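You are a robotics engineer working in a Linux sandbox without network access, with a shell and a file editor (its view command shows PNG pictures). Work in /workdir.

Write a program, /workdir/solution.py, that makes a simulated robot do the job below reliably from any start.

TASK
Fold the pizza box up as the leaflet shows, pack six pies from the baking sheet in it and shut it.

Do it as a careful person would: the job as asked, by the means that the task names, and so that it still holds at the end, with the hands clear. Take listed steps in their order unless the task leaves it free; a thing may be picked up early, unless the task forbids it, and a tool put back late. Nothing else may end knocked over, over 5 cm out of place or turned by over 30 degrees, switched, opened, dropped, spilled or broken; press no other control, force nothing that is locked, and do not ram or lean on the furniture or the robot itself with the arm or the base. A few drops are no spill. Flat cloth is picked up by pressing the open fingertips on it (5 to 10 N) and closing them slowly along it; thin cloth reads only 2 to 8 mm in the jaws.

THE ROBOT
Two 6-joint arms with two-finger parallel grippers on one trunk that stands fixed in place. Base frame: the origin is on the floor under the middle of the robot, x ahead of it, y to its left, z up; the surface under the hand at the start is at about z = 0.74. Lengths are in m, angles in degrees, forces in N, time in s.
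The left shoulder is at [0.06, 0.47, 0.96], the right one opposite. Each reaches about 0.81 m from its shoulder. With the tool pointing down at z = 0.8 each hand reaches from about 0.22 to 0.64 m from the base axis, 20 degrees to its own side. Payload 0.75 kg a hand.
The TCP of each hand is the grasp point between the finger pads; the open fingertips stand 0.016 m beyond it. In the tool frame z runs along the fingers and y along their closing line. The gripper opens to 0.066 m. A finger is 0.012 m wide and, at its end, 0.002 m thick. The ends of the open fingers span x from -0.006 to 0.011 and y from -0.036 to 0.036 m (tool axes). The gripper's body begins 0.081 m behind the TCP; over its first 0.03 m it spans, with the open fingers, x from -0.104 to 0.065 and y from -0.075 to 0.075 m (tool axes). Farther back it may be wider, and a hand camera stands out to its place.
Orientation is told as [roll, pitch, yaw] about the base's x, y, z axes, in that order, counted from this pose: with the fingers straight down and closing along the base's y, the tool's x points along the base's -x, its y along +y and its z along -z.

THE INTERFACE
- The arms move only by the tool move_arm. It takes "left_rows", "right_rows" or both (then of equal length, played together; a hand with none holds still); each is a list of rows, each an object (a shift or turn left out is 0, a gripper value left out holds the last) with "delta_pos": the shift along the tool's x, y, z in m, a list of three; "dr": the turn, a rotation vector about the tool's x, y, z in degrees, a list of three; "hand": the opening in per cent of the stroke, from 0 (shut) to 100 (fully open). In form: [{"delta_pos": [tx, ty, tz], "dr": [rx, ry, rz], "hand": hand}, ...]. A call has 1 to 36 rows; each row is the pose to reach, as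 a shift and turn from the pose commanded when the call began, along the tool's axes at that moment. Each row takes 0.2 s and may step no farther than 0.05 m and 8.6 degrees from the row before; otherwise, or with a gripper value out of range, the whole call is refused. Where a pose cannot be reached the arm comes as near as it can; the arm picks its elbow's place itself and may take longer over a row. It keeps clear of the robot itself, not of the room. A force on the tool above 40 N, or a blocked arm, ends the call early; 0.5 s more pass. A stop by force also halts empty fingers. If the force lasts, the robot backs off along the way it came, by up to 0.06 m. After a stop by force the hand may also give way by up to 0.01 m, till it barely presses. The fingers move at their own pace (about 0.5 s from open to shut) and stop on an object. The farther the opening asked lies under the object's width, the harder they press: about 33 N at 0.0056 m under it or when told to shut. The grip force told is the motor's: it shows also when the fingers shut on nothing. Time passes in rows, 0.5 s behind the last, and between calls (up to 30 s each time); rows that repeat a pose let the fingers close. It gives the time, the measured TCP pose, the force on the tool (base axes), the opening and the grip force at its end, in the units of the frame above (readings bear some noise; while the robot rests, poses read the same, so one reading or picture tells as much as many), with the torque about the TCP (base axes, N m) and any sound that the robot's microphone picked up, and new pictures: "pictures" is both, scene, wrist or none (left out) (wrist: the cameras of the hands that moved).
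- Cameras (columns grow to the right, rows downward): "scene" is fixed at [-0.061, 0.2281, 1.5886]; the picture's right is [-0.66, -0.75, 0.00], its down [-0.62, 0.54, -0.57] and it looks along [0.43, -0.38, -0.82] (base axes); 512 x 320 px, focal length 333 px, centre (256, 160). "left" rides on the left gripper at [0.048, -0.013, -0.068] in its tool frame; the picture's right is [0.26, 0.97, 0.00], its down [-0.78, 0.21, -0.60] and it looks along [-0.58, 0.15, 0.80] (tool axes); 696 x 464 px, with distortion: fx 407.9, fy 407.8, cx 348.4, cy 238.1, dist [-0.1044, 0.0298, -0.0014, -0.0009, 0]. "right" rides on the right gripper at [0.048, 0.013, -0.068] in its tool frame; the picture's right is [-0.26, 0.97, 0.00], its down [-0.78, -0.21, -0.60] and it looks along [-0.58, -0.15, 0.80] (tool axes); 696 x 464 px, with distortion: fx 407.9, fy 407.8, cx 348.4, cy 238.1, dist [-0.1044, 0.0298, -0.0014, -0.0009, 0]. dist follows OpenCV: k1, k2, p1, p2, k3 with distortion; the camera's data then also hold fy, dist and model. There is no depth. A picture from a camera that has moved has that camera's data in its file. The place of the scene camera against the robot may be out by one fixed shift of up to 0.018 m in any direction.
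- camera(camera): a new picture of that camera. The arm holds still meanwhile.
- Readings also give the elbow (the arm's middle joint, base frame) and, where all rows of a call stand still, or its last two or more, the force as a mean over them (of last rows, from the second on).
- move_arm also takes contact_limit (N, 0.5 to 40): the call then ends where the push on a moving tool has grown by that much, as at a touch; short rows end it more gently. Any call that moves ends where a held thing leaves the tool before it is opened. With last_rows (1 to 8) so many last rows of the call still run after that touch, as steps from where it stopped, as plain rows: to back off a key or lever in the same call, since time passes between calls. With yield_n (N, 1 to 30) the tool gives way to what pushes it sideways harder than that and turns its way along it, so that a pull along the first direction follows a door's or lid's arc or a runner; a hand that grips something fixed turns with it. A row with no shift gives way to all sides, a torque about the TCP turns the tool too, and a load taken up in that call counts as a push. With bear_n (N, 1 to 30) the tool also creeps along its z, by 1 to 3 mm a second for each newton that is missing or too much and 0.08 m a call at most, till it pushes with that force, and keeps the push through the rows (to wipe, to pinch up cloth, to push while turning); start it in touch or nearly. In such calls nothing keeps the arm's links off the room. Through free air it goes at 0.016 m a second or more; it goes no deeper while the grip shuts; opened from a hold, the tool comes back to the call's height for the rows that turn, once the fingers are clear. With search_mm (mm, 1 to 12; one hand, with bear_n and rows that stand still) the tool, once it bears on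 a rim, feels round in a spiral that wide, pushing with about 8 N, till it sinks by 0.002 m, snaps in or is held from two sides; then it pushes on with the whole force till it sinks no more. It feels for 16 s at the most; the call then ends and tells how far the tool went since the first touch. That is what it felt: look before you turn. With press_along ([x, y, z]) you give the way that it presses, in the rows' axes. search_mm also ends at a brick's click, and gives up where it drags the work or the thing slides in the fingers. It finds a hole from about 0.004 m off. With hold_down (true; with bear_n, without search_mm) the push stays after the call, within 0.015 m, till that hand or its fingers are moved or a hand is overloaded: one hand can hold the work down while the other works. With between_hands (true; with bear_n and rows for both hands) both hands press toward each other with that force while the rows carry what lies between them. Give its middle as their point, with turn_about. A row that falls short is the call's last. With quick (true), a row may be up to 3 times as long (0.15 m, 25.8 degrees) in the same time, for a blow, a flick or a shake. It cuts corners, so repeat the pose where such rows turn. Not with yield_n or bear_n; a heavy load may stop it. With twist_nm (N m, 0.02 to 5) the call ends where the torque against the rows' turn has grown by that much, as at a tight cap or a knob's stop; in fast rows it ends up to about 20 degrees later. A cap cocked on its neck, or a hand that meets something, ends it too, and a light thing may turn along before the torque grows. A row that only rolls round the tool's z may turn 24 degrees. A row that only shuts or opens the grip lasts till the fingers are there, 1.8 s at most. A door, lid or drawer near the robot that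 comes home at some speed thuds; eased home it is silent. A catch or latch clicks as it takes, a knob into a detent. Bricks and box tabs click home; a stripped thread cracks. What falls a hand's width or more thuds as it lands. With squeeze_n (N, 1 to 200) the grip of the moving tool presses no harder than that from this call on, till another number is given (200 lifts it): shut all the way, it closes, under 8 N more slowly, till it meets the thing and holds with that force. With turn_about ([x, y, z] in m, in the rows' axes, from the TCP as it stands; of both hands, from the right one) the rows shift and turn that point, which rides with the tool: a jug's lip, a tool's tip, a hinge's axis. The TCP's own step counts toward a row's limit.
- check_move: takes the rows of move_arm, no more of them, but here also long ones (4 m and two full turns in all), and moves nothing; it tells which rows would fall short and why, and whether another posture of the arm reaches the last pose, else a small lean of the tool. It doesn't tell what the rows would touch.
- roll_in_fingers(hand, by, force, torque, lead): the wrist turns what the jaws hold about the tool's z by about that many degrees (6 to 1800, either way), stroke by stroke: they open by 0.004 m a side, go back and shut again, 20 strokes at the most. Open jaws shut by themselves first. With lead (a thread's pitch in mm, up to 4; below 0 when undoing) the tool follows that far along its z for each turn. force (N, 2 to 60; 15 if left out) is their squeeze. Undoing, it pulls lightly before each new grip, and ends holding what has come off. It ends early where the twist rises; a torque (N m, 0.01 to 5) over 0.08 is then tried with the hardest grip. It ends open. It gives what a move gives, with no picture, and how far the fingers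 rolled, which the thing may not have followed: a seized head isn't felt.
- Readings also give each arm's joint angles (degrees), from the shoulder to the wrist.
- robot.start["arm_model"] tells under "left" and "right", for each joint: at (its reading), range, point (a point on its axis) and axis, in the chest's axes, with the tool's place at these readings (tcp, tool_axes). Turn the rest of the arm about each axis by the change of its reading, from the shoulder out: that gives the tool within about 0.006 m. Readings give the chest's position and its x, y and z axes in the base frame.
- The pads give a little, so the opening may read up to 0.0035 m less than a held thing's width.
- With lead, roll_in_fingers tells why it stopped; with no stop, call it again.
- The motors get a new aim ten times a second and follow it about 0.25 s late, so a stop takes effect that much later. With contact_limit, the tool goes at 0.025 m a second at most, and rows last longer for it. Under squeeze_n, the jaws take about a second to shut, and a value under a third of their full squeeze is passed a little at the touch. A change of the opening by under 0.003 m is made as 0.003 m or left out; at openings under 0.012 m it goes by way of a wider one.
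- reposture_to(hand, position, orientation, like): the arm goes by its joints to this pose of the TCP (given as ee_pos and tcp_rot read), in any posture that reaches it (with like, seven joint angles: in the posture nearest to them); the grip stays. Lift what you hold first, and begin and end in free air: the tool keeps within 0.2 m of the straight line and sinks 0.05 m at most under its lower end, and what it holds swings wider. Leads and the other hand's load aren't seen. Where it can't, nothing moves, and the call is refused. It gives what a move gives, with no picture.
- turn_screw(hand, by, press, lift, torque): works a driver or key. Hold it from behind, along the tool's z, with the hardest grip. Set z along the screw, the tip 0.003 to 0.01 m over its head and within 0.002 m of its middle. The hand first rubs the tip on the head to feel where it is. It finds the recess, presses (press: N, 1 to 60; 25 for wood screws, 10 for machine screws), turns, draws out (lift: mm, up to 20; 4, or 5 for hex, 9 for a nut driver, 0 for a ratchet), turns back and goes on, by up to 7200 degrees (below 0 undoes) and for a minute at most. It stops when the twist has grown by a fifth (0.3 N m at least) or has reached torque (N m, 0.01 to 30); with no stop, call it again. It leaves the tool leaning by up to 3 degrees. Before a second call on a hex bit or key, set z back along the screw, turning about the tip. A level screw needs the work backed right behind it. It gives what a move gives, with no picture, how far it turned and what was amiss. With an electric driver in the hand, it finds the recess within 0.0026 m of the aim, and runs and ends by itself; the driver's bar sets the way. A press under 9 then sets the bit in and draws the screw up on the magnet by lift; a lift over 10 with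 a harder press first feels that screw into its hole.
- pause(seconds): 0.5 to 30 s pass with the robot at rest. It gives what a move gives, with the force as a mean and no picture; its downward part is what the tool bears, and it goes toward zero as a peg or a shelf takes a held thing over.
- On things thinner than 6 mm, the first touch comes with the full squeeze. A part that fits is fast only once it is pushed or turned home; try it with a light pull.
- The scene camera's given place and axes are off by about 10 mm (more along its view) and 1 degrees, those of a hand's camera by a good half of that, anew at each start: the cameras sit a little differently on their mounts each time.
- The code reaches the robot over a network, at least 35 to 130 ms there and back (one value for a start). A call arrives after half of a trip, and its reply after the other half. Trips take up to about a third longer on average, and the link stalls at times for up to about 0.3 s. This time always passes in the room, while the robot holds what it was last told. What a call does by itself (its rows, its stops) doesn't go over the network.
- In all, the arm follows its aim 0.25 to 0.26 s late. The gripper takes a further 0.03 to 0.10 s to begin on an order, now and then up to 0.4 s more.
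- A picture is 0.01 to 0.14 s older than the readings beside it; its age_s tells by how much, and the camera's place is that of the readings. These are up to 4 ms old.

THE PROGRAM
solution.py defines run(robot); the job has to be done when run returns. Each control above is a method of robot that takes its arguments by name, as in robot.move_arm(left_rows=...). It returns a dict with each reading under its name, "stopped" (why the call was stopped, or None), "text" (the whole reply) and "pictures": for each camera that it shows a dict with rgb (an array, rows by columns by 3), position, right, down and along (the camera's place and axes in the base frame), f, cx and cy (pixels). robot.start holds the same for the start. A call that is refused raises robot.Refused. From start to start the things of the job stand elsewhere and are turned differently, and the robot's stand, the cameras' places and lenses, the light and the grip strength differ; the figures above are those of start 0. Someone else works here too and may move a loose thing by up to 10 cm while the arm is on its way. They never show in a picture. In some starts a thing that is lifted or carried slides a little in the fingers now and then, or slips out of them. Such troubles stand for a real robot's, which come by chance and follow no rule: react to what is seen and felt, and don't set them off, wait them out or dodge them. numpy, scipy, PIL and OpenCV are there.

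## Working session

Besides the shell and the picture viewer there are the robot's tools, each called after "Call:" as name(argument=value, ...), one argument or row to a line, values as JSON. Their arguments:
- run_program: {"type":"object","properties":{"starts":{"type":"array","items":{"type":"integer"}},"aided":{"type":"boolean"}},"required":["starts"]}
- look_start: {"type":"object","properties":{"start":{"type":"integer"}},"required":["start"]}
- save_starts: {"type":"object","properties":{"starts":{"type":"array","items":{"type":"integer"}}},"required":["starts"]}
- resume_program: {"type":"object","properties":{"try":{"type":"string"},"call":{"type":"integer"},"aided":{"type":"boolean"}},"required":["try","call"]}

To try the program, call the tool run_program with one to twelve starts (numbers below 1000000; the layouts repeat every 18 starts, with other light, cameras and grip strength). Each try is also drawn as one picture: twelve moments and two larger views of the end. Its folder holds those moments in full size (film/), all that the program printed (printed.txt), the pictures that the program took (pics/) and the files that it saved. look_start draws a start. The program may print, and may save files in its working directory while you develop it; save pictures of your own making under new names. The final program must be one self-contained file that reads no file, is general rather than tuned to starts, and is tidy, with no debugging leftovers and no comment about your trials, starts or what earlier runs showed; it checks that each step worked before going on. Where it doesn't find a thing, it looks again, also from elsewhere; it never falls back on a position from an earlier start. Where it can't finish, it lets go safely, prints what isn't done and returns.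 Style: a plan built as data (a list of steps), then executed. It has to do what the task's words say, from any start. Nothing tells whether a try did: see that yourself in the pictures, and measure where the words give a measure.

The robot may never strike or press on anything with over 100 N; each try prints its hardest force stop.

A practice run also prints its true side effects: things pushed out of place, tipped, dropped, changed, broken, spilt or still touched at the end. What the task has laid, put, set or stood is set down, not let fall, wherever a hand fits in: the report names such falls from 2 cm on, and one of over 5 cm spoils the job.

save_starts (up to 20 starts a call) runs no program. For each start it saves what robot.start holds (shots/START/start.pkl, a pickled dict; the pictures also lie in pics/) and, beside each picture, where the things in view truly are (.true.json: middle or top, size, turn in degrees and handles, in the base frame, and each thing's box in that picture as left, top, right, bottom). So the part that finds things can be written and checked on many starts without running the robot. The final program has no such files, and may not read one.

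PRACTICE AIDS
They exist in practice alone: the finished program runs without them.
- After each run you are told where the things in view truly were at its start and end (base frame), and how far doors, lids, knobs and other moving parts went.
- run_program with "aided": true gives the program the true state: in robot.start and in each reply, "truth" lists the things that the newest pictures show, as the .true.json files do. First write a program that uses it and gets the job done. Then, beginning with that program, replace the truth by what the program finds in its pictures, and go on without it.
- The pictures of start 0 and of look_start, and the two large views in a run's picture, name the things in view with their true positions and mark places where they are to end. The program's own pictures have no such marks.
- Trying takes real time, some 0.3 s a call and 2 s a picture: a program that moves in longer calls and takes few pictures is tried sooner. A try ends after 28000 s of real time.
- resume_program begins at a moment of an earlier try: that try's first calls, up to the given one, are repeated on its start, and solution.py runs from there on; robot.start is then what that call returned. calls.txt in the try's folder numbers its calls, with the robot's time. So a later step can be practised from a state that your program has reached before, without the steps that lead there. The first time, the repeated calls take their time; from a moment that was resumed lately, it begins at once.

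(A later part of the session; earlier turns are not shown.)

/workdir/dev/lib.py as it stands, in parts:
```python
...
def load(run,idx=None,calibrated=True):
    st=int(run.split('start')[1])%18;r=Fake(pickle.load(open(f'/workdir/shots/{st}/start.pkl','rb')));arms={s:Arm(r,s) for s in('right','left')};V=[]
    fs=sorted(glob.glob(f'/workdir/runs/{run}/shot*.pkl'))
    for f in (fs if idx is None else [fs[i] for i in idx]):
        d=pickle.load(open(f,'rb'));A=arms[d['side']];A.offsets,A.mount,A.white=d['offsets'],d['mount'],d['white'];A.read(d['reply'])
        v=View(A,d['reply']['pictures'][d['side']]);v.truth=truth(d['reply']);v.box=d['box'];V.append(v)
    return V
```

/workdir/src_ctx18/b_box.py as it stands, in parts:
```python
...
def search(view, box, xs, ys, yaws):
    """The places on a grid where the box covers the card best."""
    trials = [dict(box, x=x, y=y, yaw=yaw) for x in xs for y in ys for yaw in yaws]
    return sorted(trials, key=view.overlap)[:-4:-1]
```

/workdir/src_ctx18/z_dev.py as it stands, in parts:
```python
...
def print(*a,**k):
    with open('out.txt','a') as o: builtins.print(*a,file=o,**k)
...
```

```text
truly, parts that move: pizza box inner wall turns from 90 (shut) to 0 (open) degrees: 0 at the start, -1.1 to 108.3 on the way, 97.2 at the end; pizza box front wall turns from 90 (shut) to 0 (open) degrees: -0 at the start, -0.1 to 99 on the way, 89.5 at the end; pizza box wall top turns from 90 (shut) to 0 (open) degrees: -0 at the start, -0 to 125 on the way, 81.9 at the end; pizza box right front ear turns from 90 (shut) to 0 (open) degrees: -0 at the start, -27.9 to 136.7 on the way, 89.6 at the end; pizza box left front ear turns from 90 (shut) to 0 (open) degrees: -0 at the start, -42.2 to 130.2 on the way, 89.6 at the end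; pizza box right side turns from 90 (shut) to 0 (open) degrees: 0 at the start, 0 to 146.6 on the way, 89.5 at the end; pizza box left side turns from 90 (shut) to 0 (open) degrees: 0 at the start, 0 to 149.9 on the way, 91.4 at the end; pizza box back wall turns from 90 (shut) to 0 (open) degrees: -0 at the start, -0.4 to 90.5 on the way, 90.4 at the end
The box is folded, packed and shut.

start 130: the program ran to its end; ended at 2461 s after 1194 calls; force stops 6, the hardest at 51 N; side effects: none; picture: runs/086_start130/film.png
truly, at the start (base frame, m): pizza box middle [0.301, -0.274, 0.741], turned 161.0 degrees; pie middle [0.414, 0.08, 0.755], turned 41.0 degrees; pizza box inside top [0.3, -0.275, 0.743], turned 161.0 degrees; pie middle [0.432, 0.196, 0.755], turned -107.0 degrees; pie middle [0.481, 0.129, 0.755], turned -70.0 degrees; pie middle [0.384, 0.263, 0.755], turned -144.0 degrees; pie middle [0.365, 0.147, 0.755], turned 4.0 degrees; pizza box right front ear middle [0.225, -0.107, 0.741], turned to -0.0 degrees (shut 90.0, open 0.0); pizza box inner wall middle [0.364, -0.095, 0.741], turned to 0.0 degrees (shut 90.0, open 0.0); pizza box wall top middle [0.354, -0.122, 0.741], turned to -0.0 degrees (shut 90.0, open 0.0); pizza box front wall middle [0.345, -0.149, 0.741], turned to -0.0 degrees (shut 90.0, open 0.0); pizza box right side middle [0.181, -0.231, 0.741], turned to 0.0 degrees (shut 90.0, open 0.0); baking sheet middle [0.399, 0.172, 0.744], turned -144.0 degrees; pizza box left front ear middle [0.464, -0.191, 0.741], turned to -0.0 degrees (shut 90.0, open 0.0); pizza box left side middle [0.42, -0.316, 0.741], turned to 0.0 degrees (shut 90.0, open 0.0); pizza box back wall middle [0.256, -0.399,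 0.741], turned to -0.0 degrees (shut 90.0, open 0.0)
truly, at the end (base frame, m): pizza box inside top [0.405, -0.23, 0.743], turned 178.0 degrees; pie middle [0.409, -0.207, 0.754], turned 136.0 degrees; baking sheet middle [0.399, 0.172, 0.744], turned -144.0 degrees; pizza box back wall middle [0.401, -0.335, 0.767], turned to 90.2 degrees (shut 90.0, open 0.0); pizza box lid middle [0.405, -0.233, 0.789], turned to 91.9 degrees (shut 90.0, open 0.0); pizza box right side middle [0.303, -0.225, 0.767], turned to 89.4 degrees (shut 90.0, open 0.0); pizza box left side middle [0.506, -0.232, 0.767], turned to 91.5 degrees (shut 90.0, open 0.0); pizza box wall top middle [0.409, -0.125, 0.793], turned to 81.0 degrees (shut 90.0, open 0.0); pizza box lid flap middle [0.408, -0.137, 0.764], turned to 101.0 degrees (shut 90.0, open 0.0); pizza box inner wall middle [0.409, -0.129, 0.768], turned to 98.1 degrees (shut 90.0, open 0.0)
truly, parts that move: pizza box right front ear turns from 90 (shut) to 0 (open) degrees: -0 at the start, -48.4 to 125.8 on the way, 89.6 at the end; pizza box inner wall turns from 90 (shut) to 0 (open) degrees: 0 at the start, -1.1 to 109.5 on the way, 98.1 at the end; pizza box wall top turns from 90 (shut) to 0 (open) degrees: -0 at the start, -0 to 121.7 on the way, 81 at the end; pizza box front wall turns from 90 (shut) to 0 (open) degrees: -0 at the start, -0.5 to 95.1 on the way, 89.5 at the end; pizza box right side turns from 90 (shut) to 0 (open) degrees: 0 at the start, 0 to 151.6 on the way, 89.4 at the end; pizza box left front ear turns from 90 (shut) to 0 (open) degrees: -0 at the start, -45.7 to 116.2 on the way, 89.6 at the end; pizza box left side turns from 90 (shut) to 0 (open) degrees: 0 at the start, 0 to 150.7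 on the way, 91.5 at the end; pizza box back wall turns from 90 (shut) to 0 (open) degrees: -0 at the start, -0.5 to 90.5 on the way, 90.2 at the end
The box is folded, packed and shut.

start 131: the program ran to its end; ended at 2503 s after 1250 calls; force stops 3, the hardest at 43 N; side effects: none; picture: runs/086_start131/film.png
truly, at the start (base frame, m): pizza box middle [0.393, -0.109, 0.741], turned -163.0 degrees; pie middle [0.472, 0.185, 0.755], turned 154.0 degrees; pizza box inside top [0.393, -0.111, 0.743], turned -163.0 degrees; pie middle [0.487, 0.267, 0.755], turned -95.0 degrees; pie middle [0.636, 0.157, 0.755], turned 80.0 degrees; pie middle [0.65, 0.238, 0.755], turned -169.0 degrees; pie middle [0.554, 0.171, 0.755], turned 117.0 degrees; pie middle [0.568, 0.253, 0.755], turned -132.0 degrees; pizza box right front ear middle [0.232, -0.021, 0.741], turned to -0.0 degrees (shut 90.0, open 0.0); pizza box front wall middle [0.353, 0.017, 0.741], turned to -0.0 degrees (shut 90.0, open 0.0); pizza box wall top middle [0.344, 0.044, 0.741], turned to -0.0 degrees (shut 90.0, open 0.0); pizza box inner wall middle [0.336, 0.072, 0.741], turned to 0.0 degrees (shut 90.0, open 0.0); pizza box right side middle [0.272, -0.147, 0.741], turned to 0.0 degrees (shut 90.0, open 0.0); pizza box left front ear middle [0.474, 0.055, 0.741], turned to -0.0 degrees (shut 90.0, open 0.0); pizza box left side middle [0.514, -0.071, 0.741], turned to 0.0 degrees (shut 90.0, open 0.0); pizza box right back ear middle [0.311, -0.273, 0.741], turned to 0.0 degrees (shut 90.0, open 0.0)
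truly, at the end (base frame, m): pizza box inside top [0.394, -0.239, 0.743], turned 178.0 degrees; pie middle [0.392, -0.22, 0.754], turned 93.0 degrees; pizza box back wall middle [0.391, -0.343, 0.767], turned to 90.5 degrees (shut 90.0, open 0.0); pizza box lid middle [0.394, -0.242, 0.789], turned to 91.6 degrees (shut 90.0, open 0.0); pizza box right lid wing middle [0.297, -0.236, 0.768], turned to 88.0 degrees (shut 90.0, open 0.0); pizza box right side middle [0.293, -0.234, 0.767], turned to 89.9 degrees (shut 90.0, open 0.0); baking sheet middle [0.561, 0.212, 0.744], turned 80.0 degrees; pizza box left side middle [0.495, -0.241, 0.767], turned to 91.5 degrees (shut 90.0, open 0.0); pizza box wall top middle [0.398, -0.134, 0.793], turned to 81.8 degrees (shut 90.0, open 0.0); pizza box lid flap middle [0.398, -0.145, 0.764], turned to 100.7 degrees (shut 90.0, open 0.0); pizza box inner wall middle [0.398, -0.137, 0.768], turned to 97.4 degrees (shut 90.0, open 0.0); pizza box front wall middle [0.398, -0.13, 0.767], turned to 89.5 degrees (shut 90.0, open 0.0)
truly, parts that move: pizza box right front ear turns from 90 (shut) to 0 (open) degrees: -0 at the start, -72 to 135 on the way, 89.6 at the end; pizza box front wall turns from 90 (shut) to 0 (open) degrees: -0 at the start, -0.1 to 96.5 on the way, 89.5 at the end; pizza box wall top turns from 90 (shut) to 0 (open) degrees: -0 at the start, -0 to 127.8 on the way, 81.8 at the end; pizza box inner wall turns from 90 (shut) to 0 (open) degrees: 0 at the start, -1.1 to 106.8 on the way, 97.4 at the end; pizza box right side turns from 90 (shut) to 0 (open) degrees: 0 at the start, 0 to 158.9 on the way, 89.9 at the end; pizza box left front ear turns from 90 (shut) to 0 (open) degrees: -0 at the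 start, -41.2 to 125.3 on the way, 89.6 at the end; pizza box left side turns from 90 (shut) to 0 (open) degrees: 0 at the start, 0 to 149.9 on the way, 91.5 at the end; pizza box right back ear turns from 90 (shut) to 0 (open) degrees: 0 at the start, -71.9 to 144.9 on the way, 90 at the end
The box is folded, packed and shut.
```

```bash
cd /workdir; cp solution.py /workdir/dev/solution_086.py; ls runs/086_start121 runs/086_start122; ls runs/086_start122/film; md5sum solution.py
```

```text
runs/086_start121:
calls.txt
film
film.png
pics
printed.txt
solution.py

runs/086_start122:
calls.txt
film
film.png
pics
printed.txt
solution.py
00_0s.png
01_55s.png
02_111s.png
03_190s.png
04_317s.png
05_507s.png
06_787s.png
07_969s.png
08_1205s.png
09_1495s.png
10_1839s.png
11_2208s.png
c30182660dcfbca05a42f7be24e93182  solution.py
```

View /workdir/runs/086_start122/film.png

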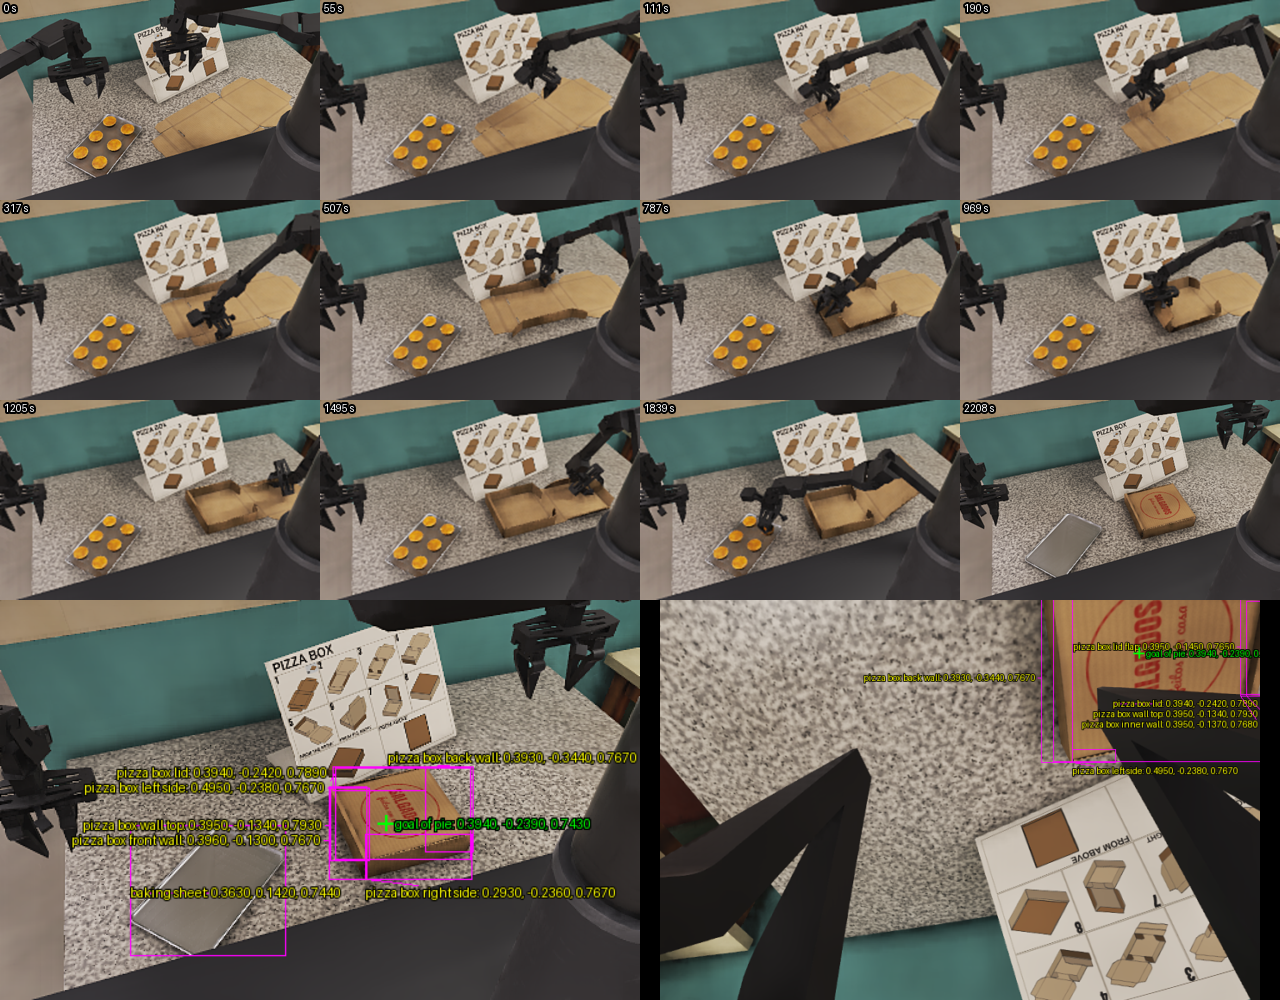

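View /workdir/runs/086_start121/film.png

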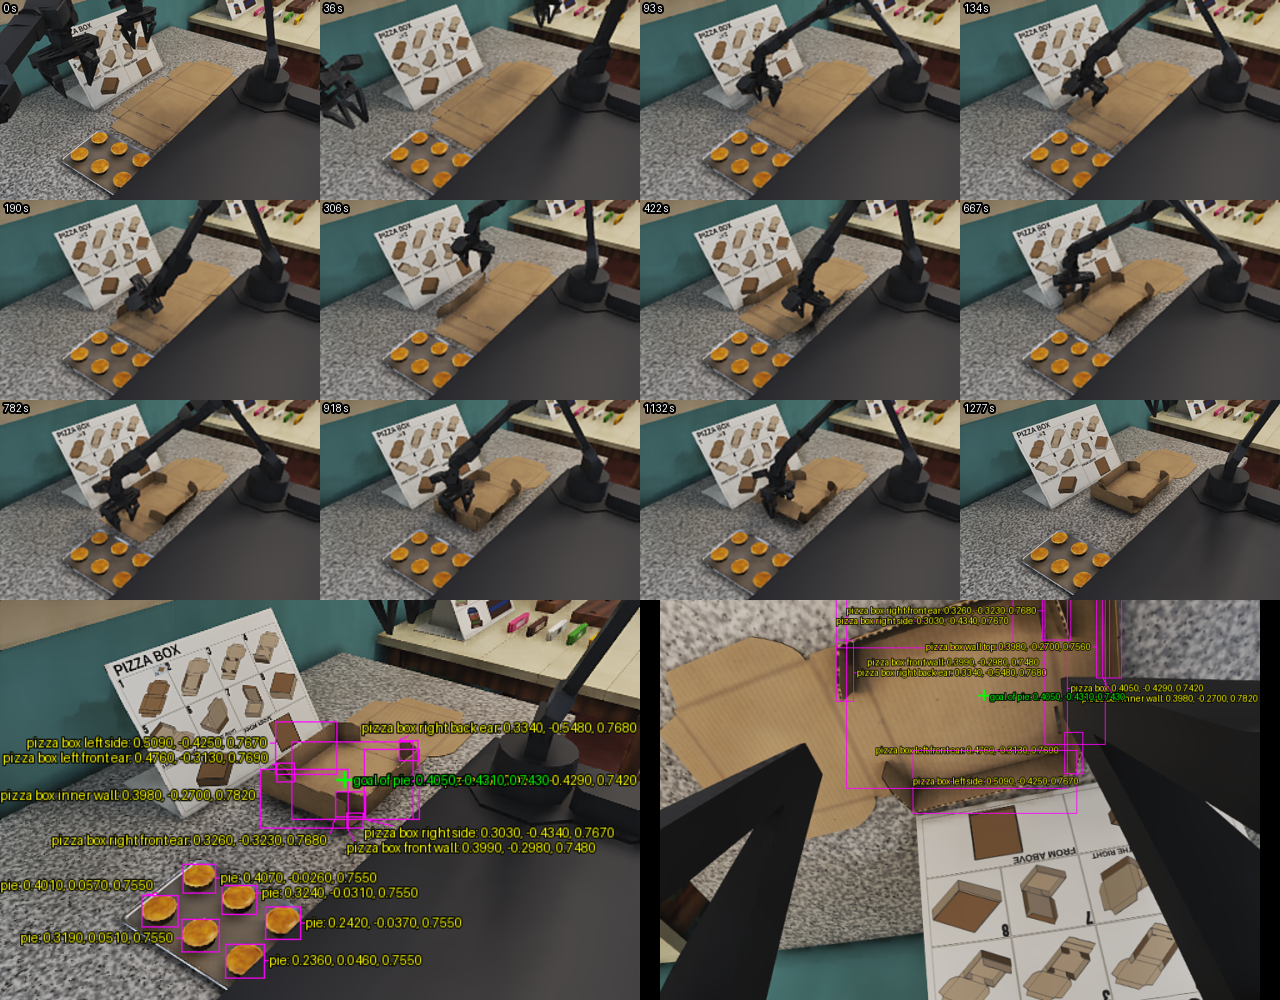

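```bash
cd /workdir; ls runs/086_start122/pics | tail -12; tail -30 runs/086_start122/calls.txt | cut -c1-170; cat dev/mont.py; for s in $(seq 120 131); do cmp runs/086_start$s/solution.py solution.py; done
```

```text
950_right.json
950_right.png
963_right.json
963_right.png
967_left.json
967_left.png
980_right.json
980_right.png
995_right.json
995_right.png
999_left.json
999_left.png
1010 2150.9 s move_arm
1011 2152.8 s move_arm
1012 2155.8 s move_arm
1013 2157.6 s move_arm
1014 2159.5 s move_arm
1015 2161.3 s move_arm
1016 2163.1 s move_arm
1017 2164.7 s move_arm
1018 2166.8 s move_arm
1019 2168.0 s move_arm
1020 2169.9 s reposture_to
1021 2172.4 s move_arm
1022 2174.2 s move_arm
1023 2176.0 s move_arm
1024 2177.6 s move_arm
1025 2179.2 s move_arm
1026 2180.7 s reposture_to
1027 2181.6 s move_arm
1028 2186.4 s reposture_to
1029 2187.7 s move_arm
1030 2189.9 s move_arm
1031 2191.3 s move_arm
1032 2192.7 s move_arm
1033 2195.8 s move_arm
1034 2197.2 s move_arm
1035 2199.2 s reposture_to
1036 2200.9 s move_arm
1037 2205.5 s move_arm
1038 2206.5 s move_arm
1039 2208.2 s reposture_to
import sys,cv2,numpy as np
run=sys.argv[1];out=sys.argv[2];ims=[]
for n in sys.argv[3:]:
    im=cv2.resize(cv2.imread(f'/workdir/runs/{run}/pics/{n}_right.png'),(464,309));cv2.putText(im,n,(5,22),0,.7,(0,255,255),2);ims.append(im)
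while len(ims)%3: ims.append(ims[0]*0)
cv2.imwrite(out,np.vstack([np.hstack(ims[i:i+3]) for i in range(0,len(ims),3)]))
```

```bash
cd /workdir; python3 - <<'E'
from PIL import Image, ImageDraw
import glob
ims=[]
for s in range(120,132):
    f=sorted(glob.glob(f'runs/086_start{s}/film/*.png'))[-1]
    im=Image.open(f).convert('RGB'); 
    im=im.resize((512,320)); ImageDraw.Draw(im).text((5,5),str(s),fill='yellow'); ims.append(im)
W=Image.new('RGB',(512*3,320*4))
for i,im in enumerate(ims): W.paste(im,(512*(i%3),320*(i//3)))
W.save('pics/ends086.png')
E
```

```text
(no output)
```

View /workdir/pics/ends086.png

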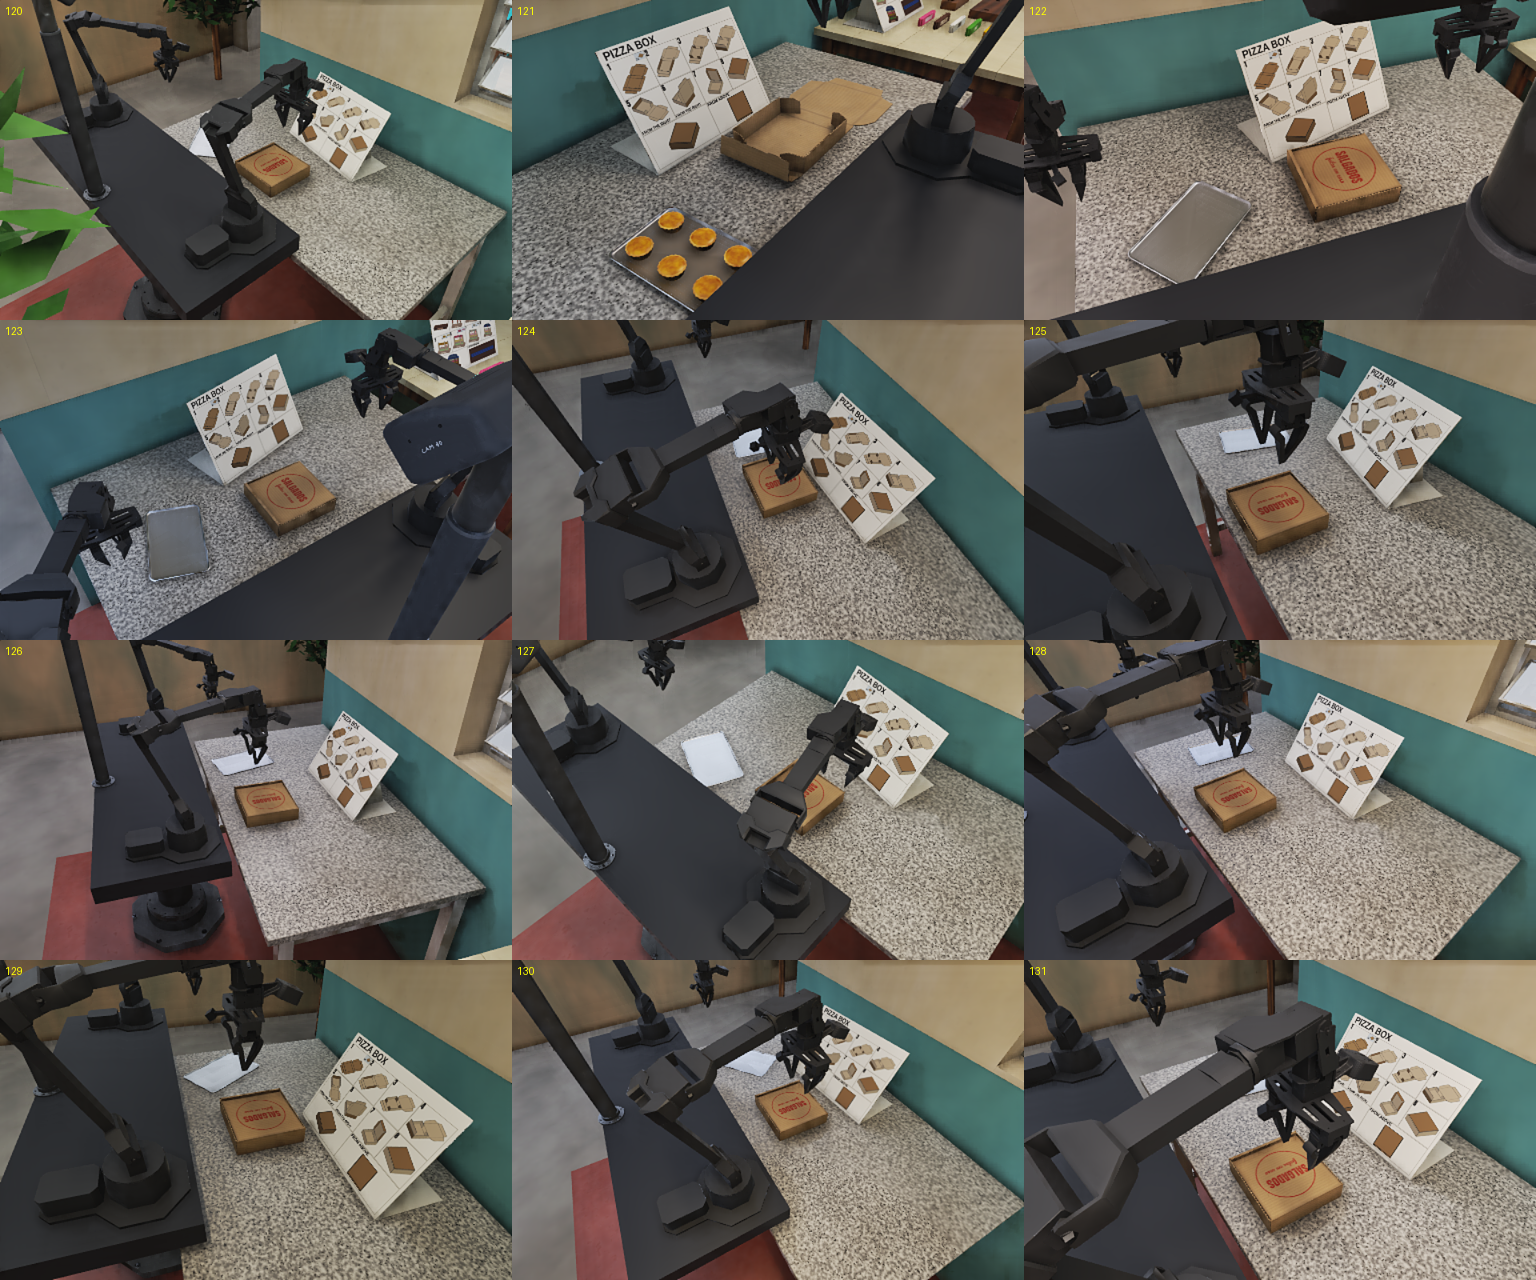

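```bash
cd /workdir; python3 - <<'E'
import glob, json, re, cv2, numpy as np
def num(f): return int(re.search(r'/(\d+)_right',f).group(1))
ins,ends=[],[]
for s in [120]+list(range(122,132)):
    fs=sorted(glob.glob(f'runs/086_start{s}/pics/*_right.png'),key=num)
    cams=[json.load(open(f[:-3]+'json')) for f in fs[-14:]]
    # look_inside pictures: hand 220 mm above the table
    z=[c['position'][2] for c in cams]
    k=[i for i,c in enumerate(cams) if 0.99<c['position'][2]<1.06 and c['position'][1]<-.1]
    print(s,[(num(f),round(zz,2)) for f,zz in zip(fs[-14:],z)][-7:],k[-1])
    for f,l in ((fs[-14:][k[-1]],ins),(fs[-1],ends)):
        im=cv2.resize(cv2.imread(f),(464,309)); cv2.putText(im,f'{s}:{num(f)}',(5,22),0,.7,(0,255,255),2); l.append(im)
for l,n in ((ins,'ins'),(ends,'shut')):
    l.append(l[0]*0)
    cv2.imwrite(f'pics/{n}086.png',np.vstack([np.hstack(l[i:i+3]) for i in range(0,12,3)]))
E
```

```text
120 [(1158, 0.88), (1170, 1.03), (1189, 0.88), (1203, 1.03), (1205, 0.95), (1236, 0.98), (1246, 0.98)] 10
122 [(1013, 0.87), (1026, 1.04), (1045, 0.87), (1060, 1.04), (1062, 0.95), (1094, 0.98), (1103, 0.98)] 10
123 [(1224, 0.88), (1237, 1.03), (1267, 0.88), (1282, 1.03), (1284, 0.95), (1317, 0.98), (1327, 0.98)] 10
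124 [(1099, 0.88), (1110, 1.04), (1133, 0.88), (1144, 1.04), (1146, 0.95), (1178, 0.99), (1188, 0.98)] 10
125 [(1203, 0.88), (1215, 1.04), (1233, 0.88), (1246, 1.04), (1248, 0.95), (1281, 0.98), (1291, 0.98)] 10
126 [(1096, 1.04), (1098, 0.95), (1131, 0.98), (1133, 1.18), (1135, 1.14), (1137, 0.99), (1146, 0.98)] 7
127 [(1087, 0.89), (1098, 1.04), (1117, 0.88), (1130, 1.04), (1132, 0.95), (1164, 0.99), (1173, 0.98)] 10
128 [(1077, 0.88), (1090, 1.04), (1110, 0.88), (1122, 1.04), (1124, 0.95), (1155, 0.98), (1164, 0.98)] 10
129 [(1061, 1.04), (1064, 0.95), (1096, 0.98), (1098, 1.18), (1100, 1.14), (1102, 0.99), (1111, 0.98)] 7
130 [(1174, 0.88), (1186, 1.04), (1205, 0.88), (1218, 1.04), (1221, 0.94), (1253, 0.98), (1262, 0.98)] 10
131 [(1227, 0.88), (1239, 1.04), (1259, 0.88), (1274, 1.04), (1276, 0.95), (1308, 0.98), (1318, 0.98)] 10
```

View /workdir/pics/ins086.png

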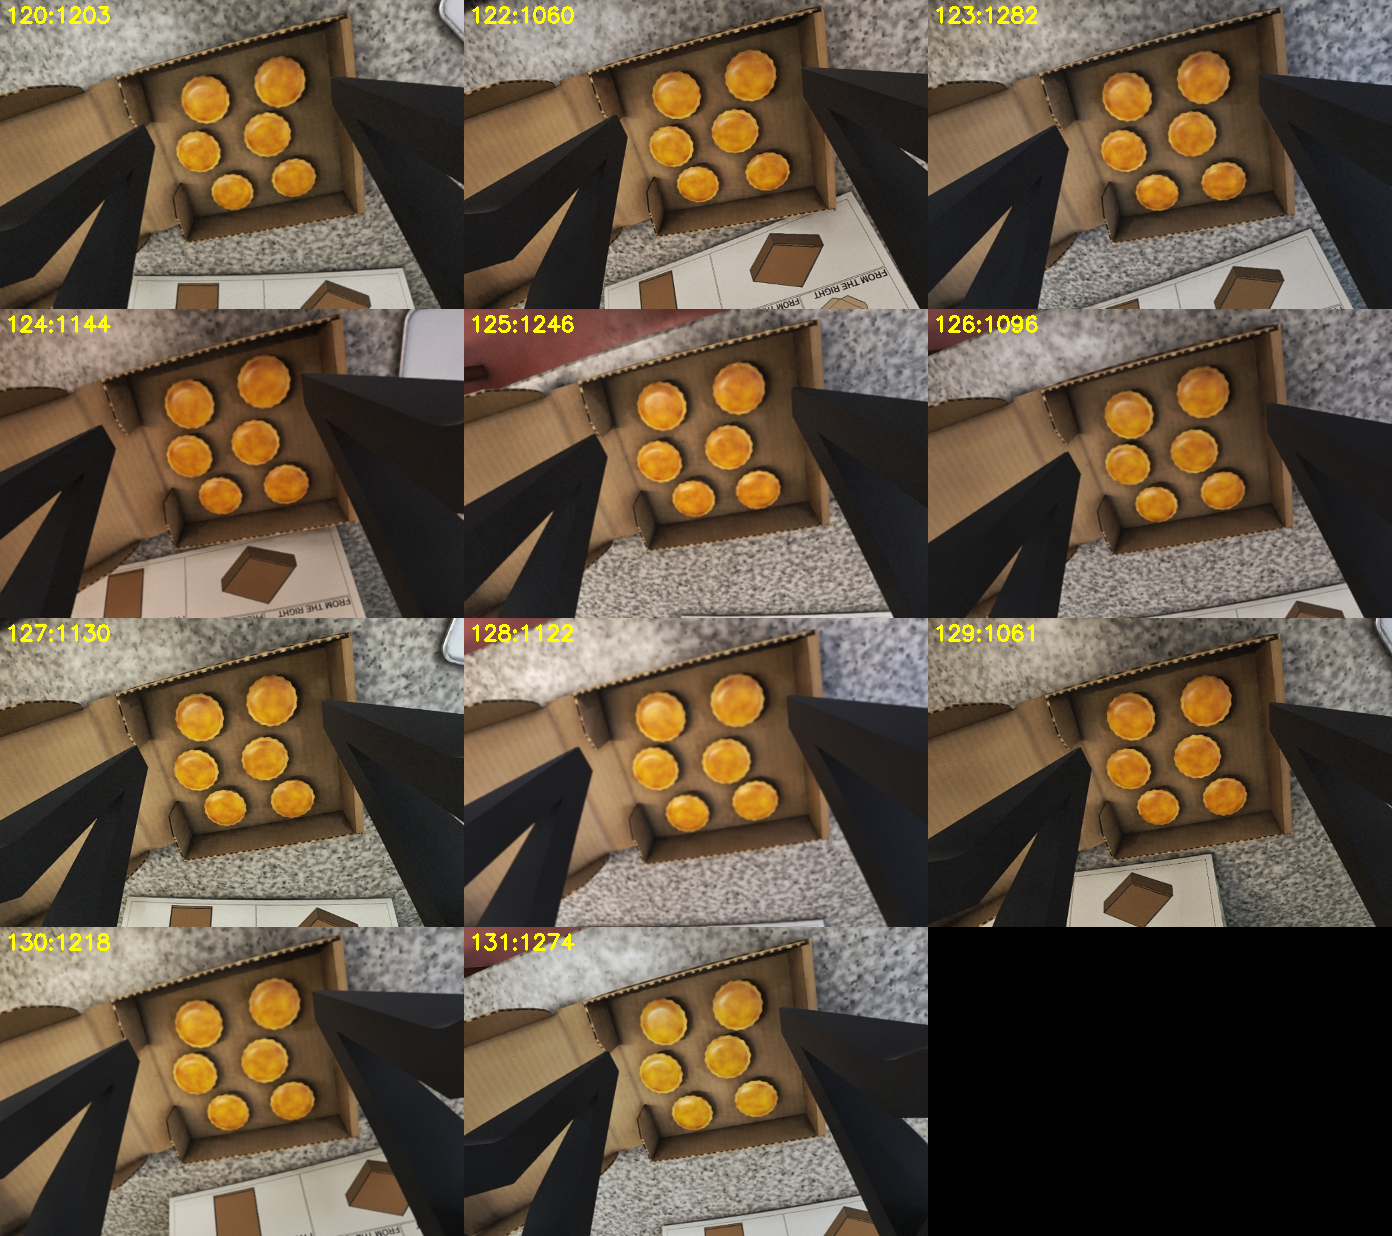

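View /workdir/pics/shut086.png

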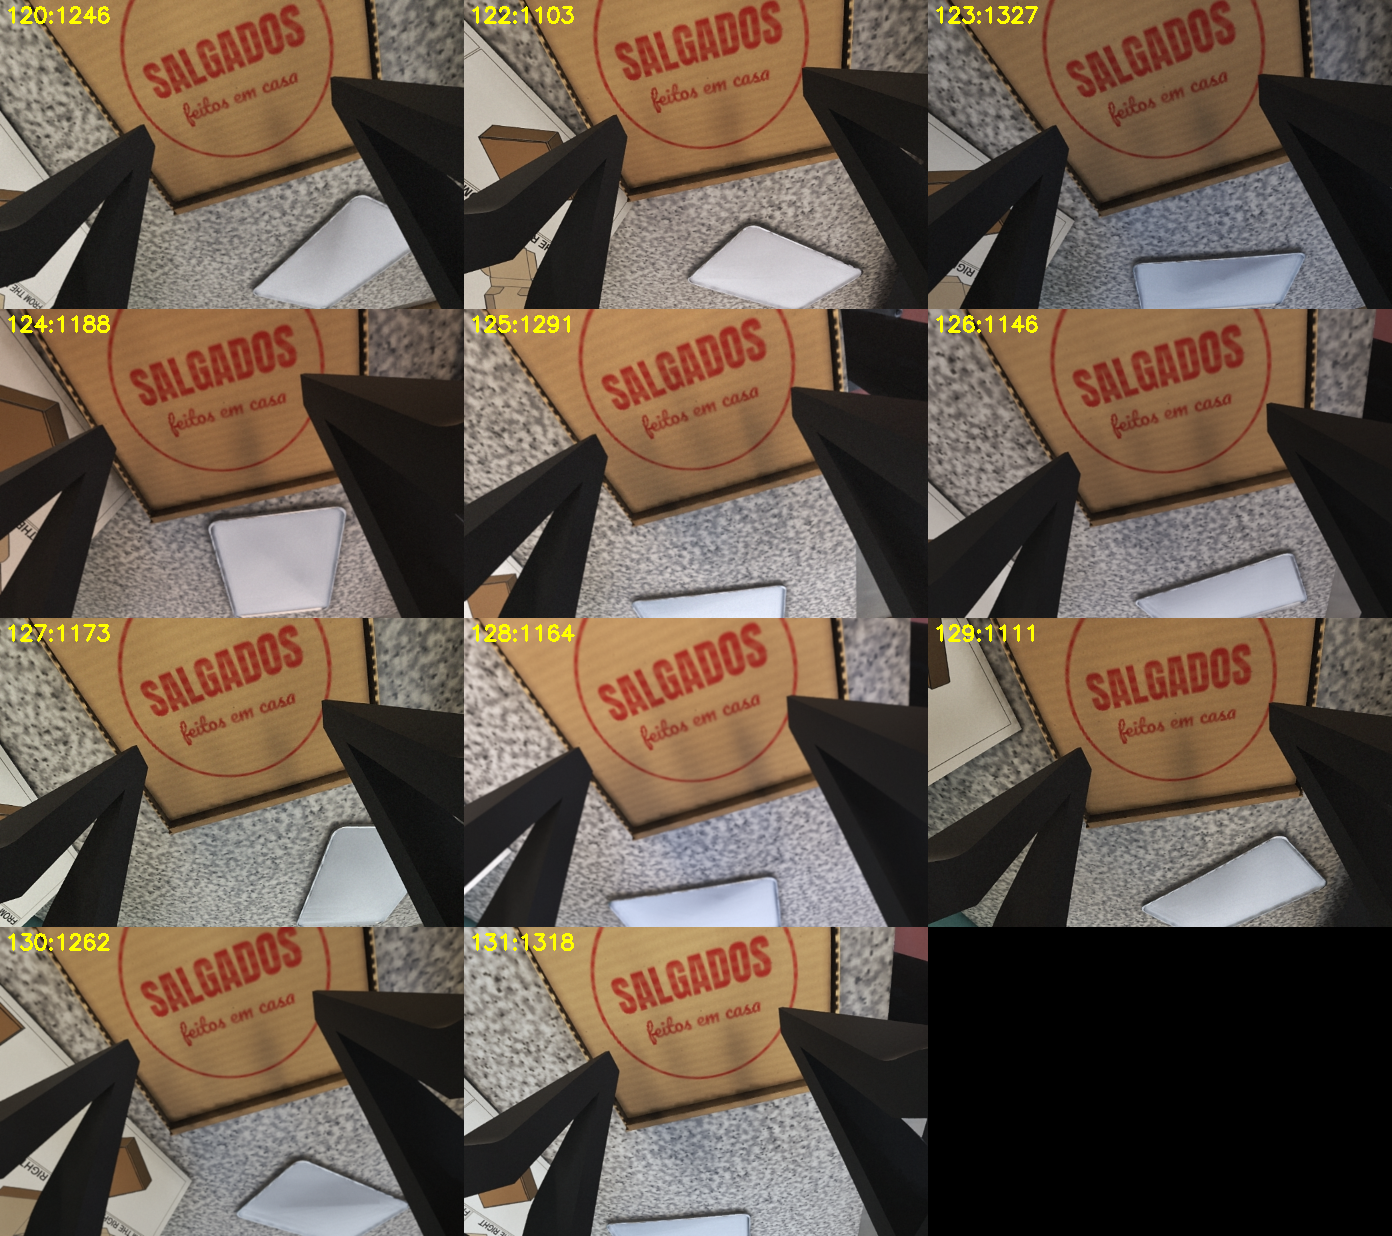

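```bash
cd /workdir; cmp solution.py runs/086_start131/solution.py && echo same; grep -nE "open\(|pickle|truth|DEV|imwrite|np\.save|np\.load|start [0-9]|run [0-9]|trial" solution.py; grep -n "print(" solution.py; grep -nE "^(import|from) " solution.py; head -14 solution.py
```

```text
same
554:                trial = dict(best, **{key: best[key] + sign * step * size})
555:                value = score(trial)
557:                    best, top = trial, value
592:    trials = [dict(box, x=x, y=y, yaw=yaw) for x in xs for y in ys for yaw in yaws]
593:    return sorted(trials, key=view.overlap)[:-4:-1]
1407:            print(f'Stopped: {trouble}. Not done:', ', '.join(' '.join(map(str, rest[:2])) for rest in PLAN[index:]))
1409:    print('The box is folded, packed and shut.')
2:from contextlib import suppress
4:import cv2
5:import numpy as np
6:from scipy.ndimage import gaussian_filter1d, map_coordinates, minimum_filter1d
7:from scipy.optimize import least_squares
8:from scipy.spatial.transform import Rotation as Rot
"""Fold a pizza box as its leaflet shows, pack six pies in it and shut it."""
from contextlib import suppress

import cv2
import numpy as np
from scipy.ndimage import gaussian_filter1d, map_coordinates, minimum_filter1d
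from scipy.optimize import least_squares
from scipy.spatial.transform import Rotation as Rot

# ------------------------------------------------------------------ geometry
# Lengths are in mm, angles in degrees, forces in N; poses are 4 x 4 matrices.

X, Y, Z = np.eye(3)
inv, norm = np.linalg.inv, np.linalg.norm
```

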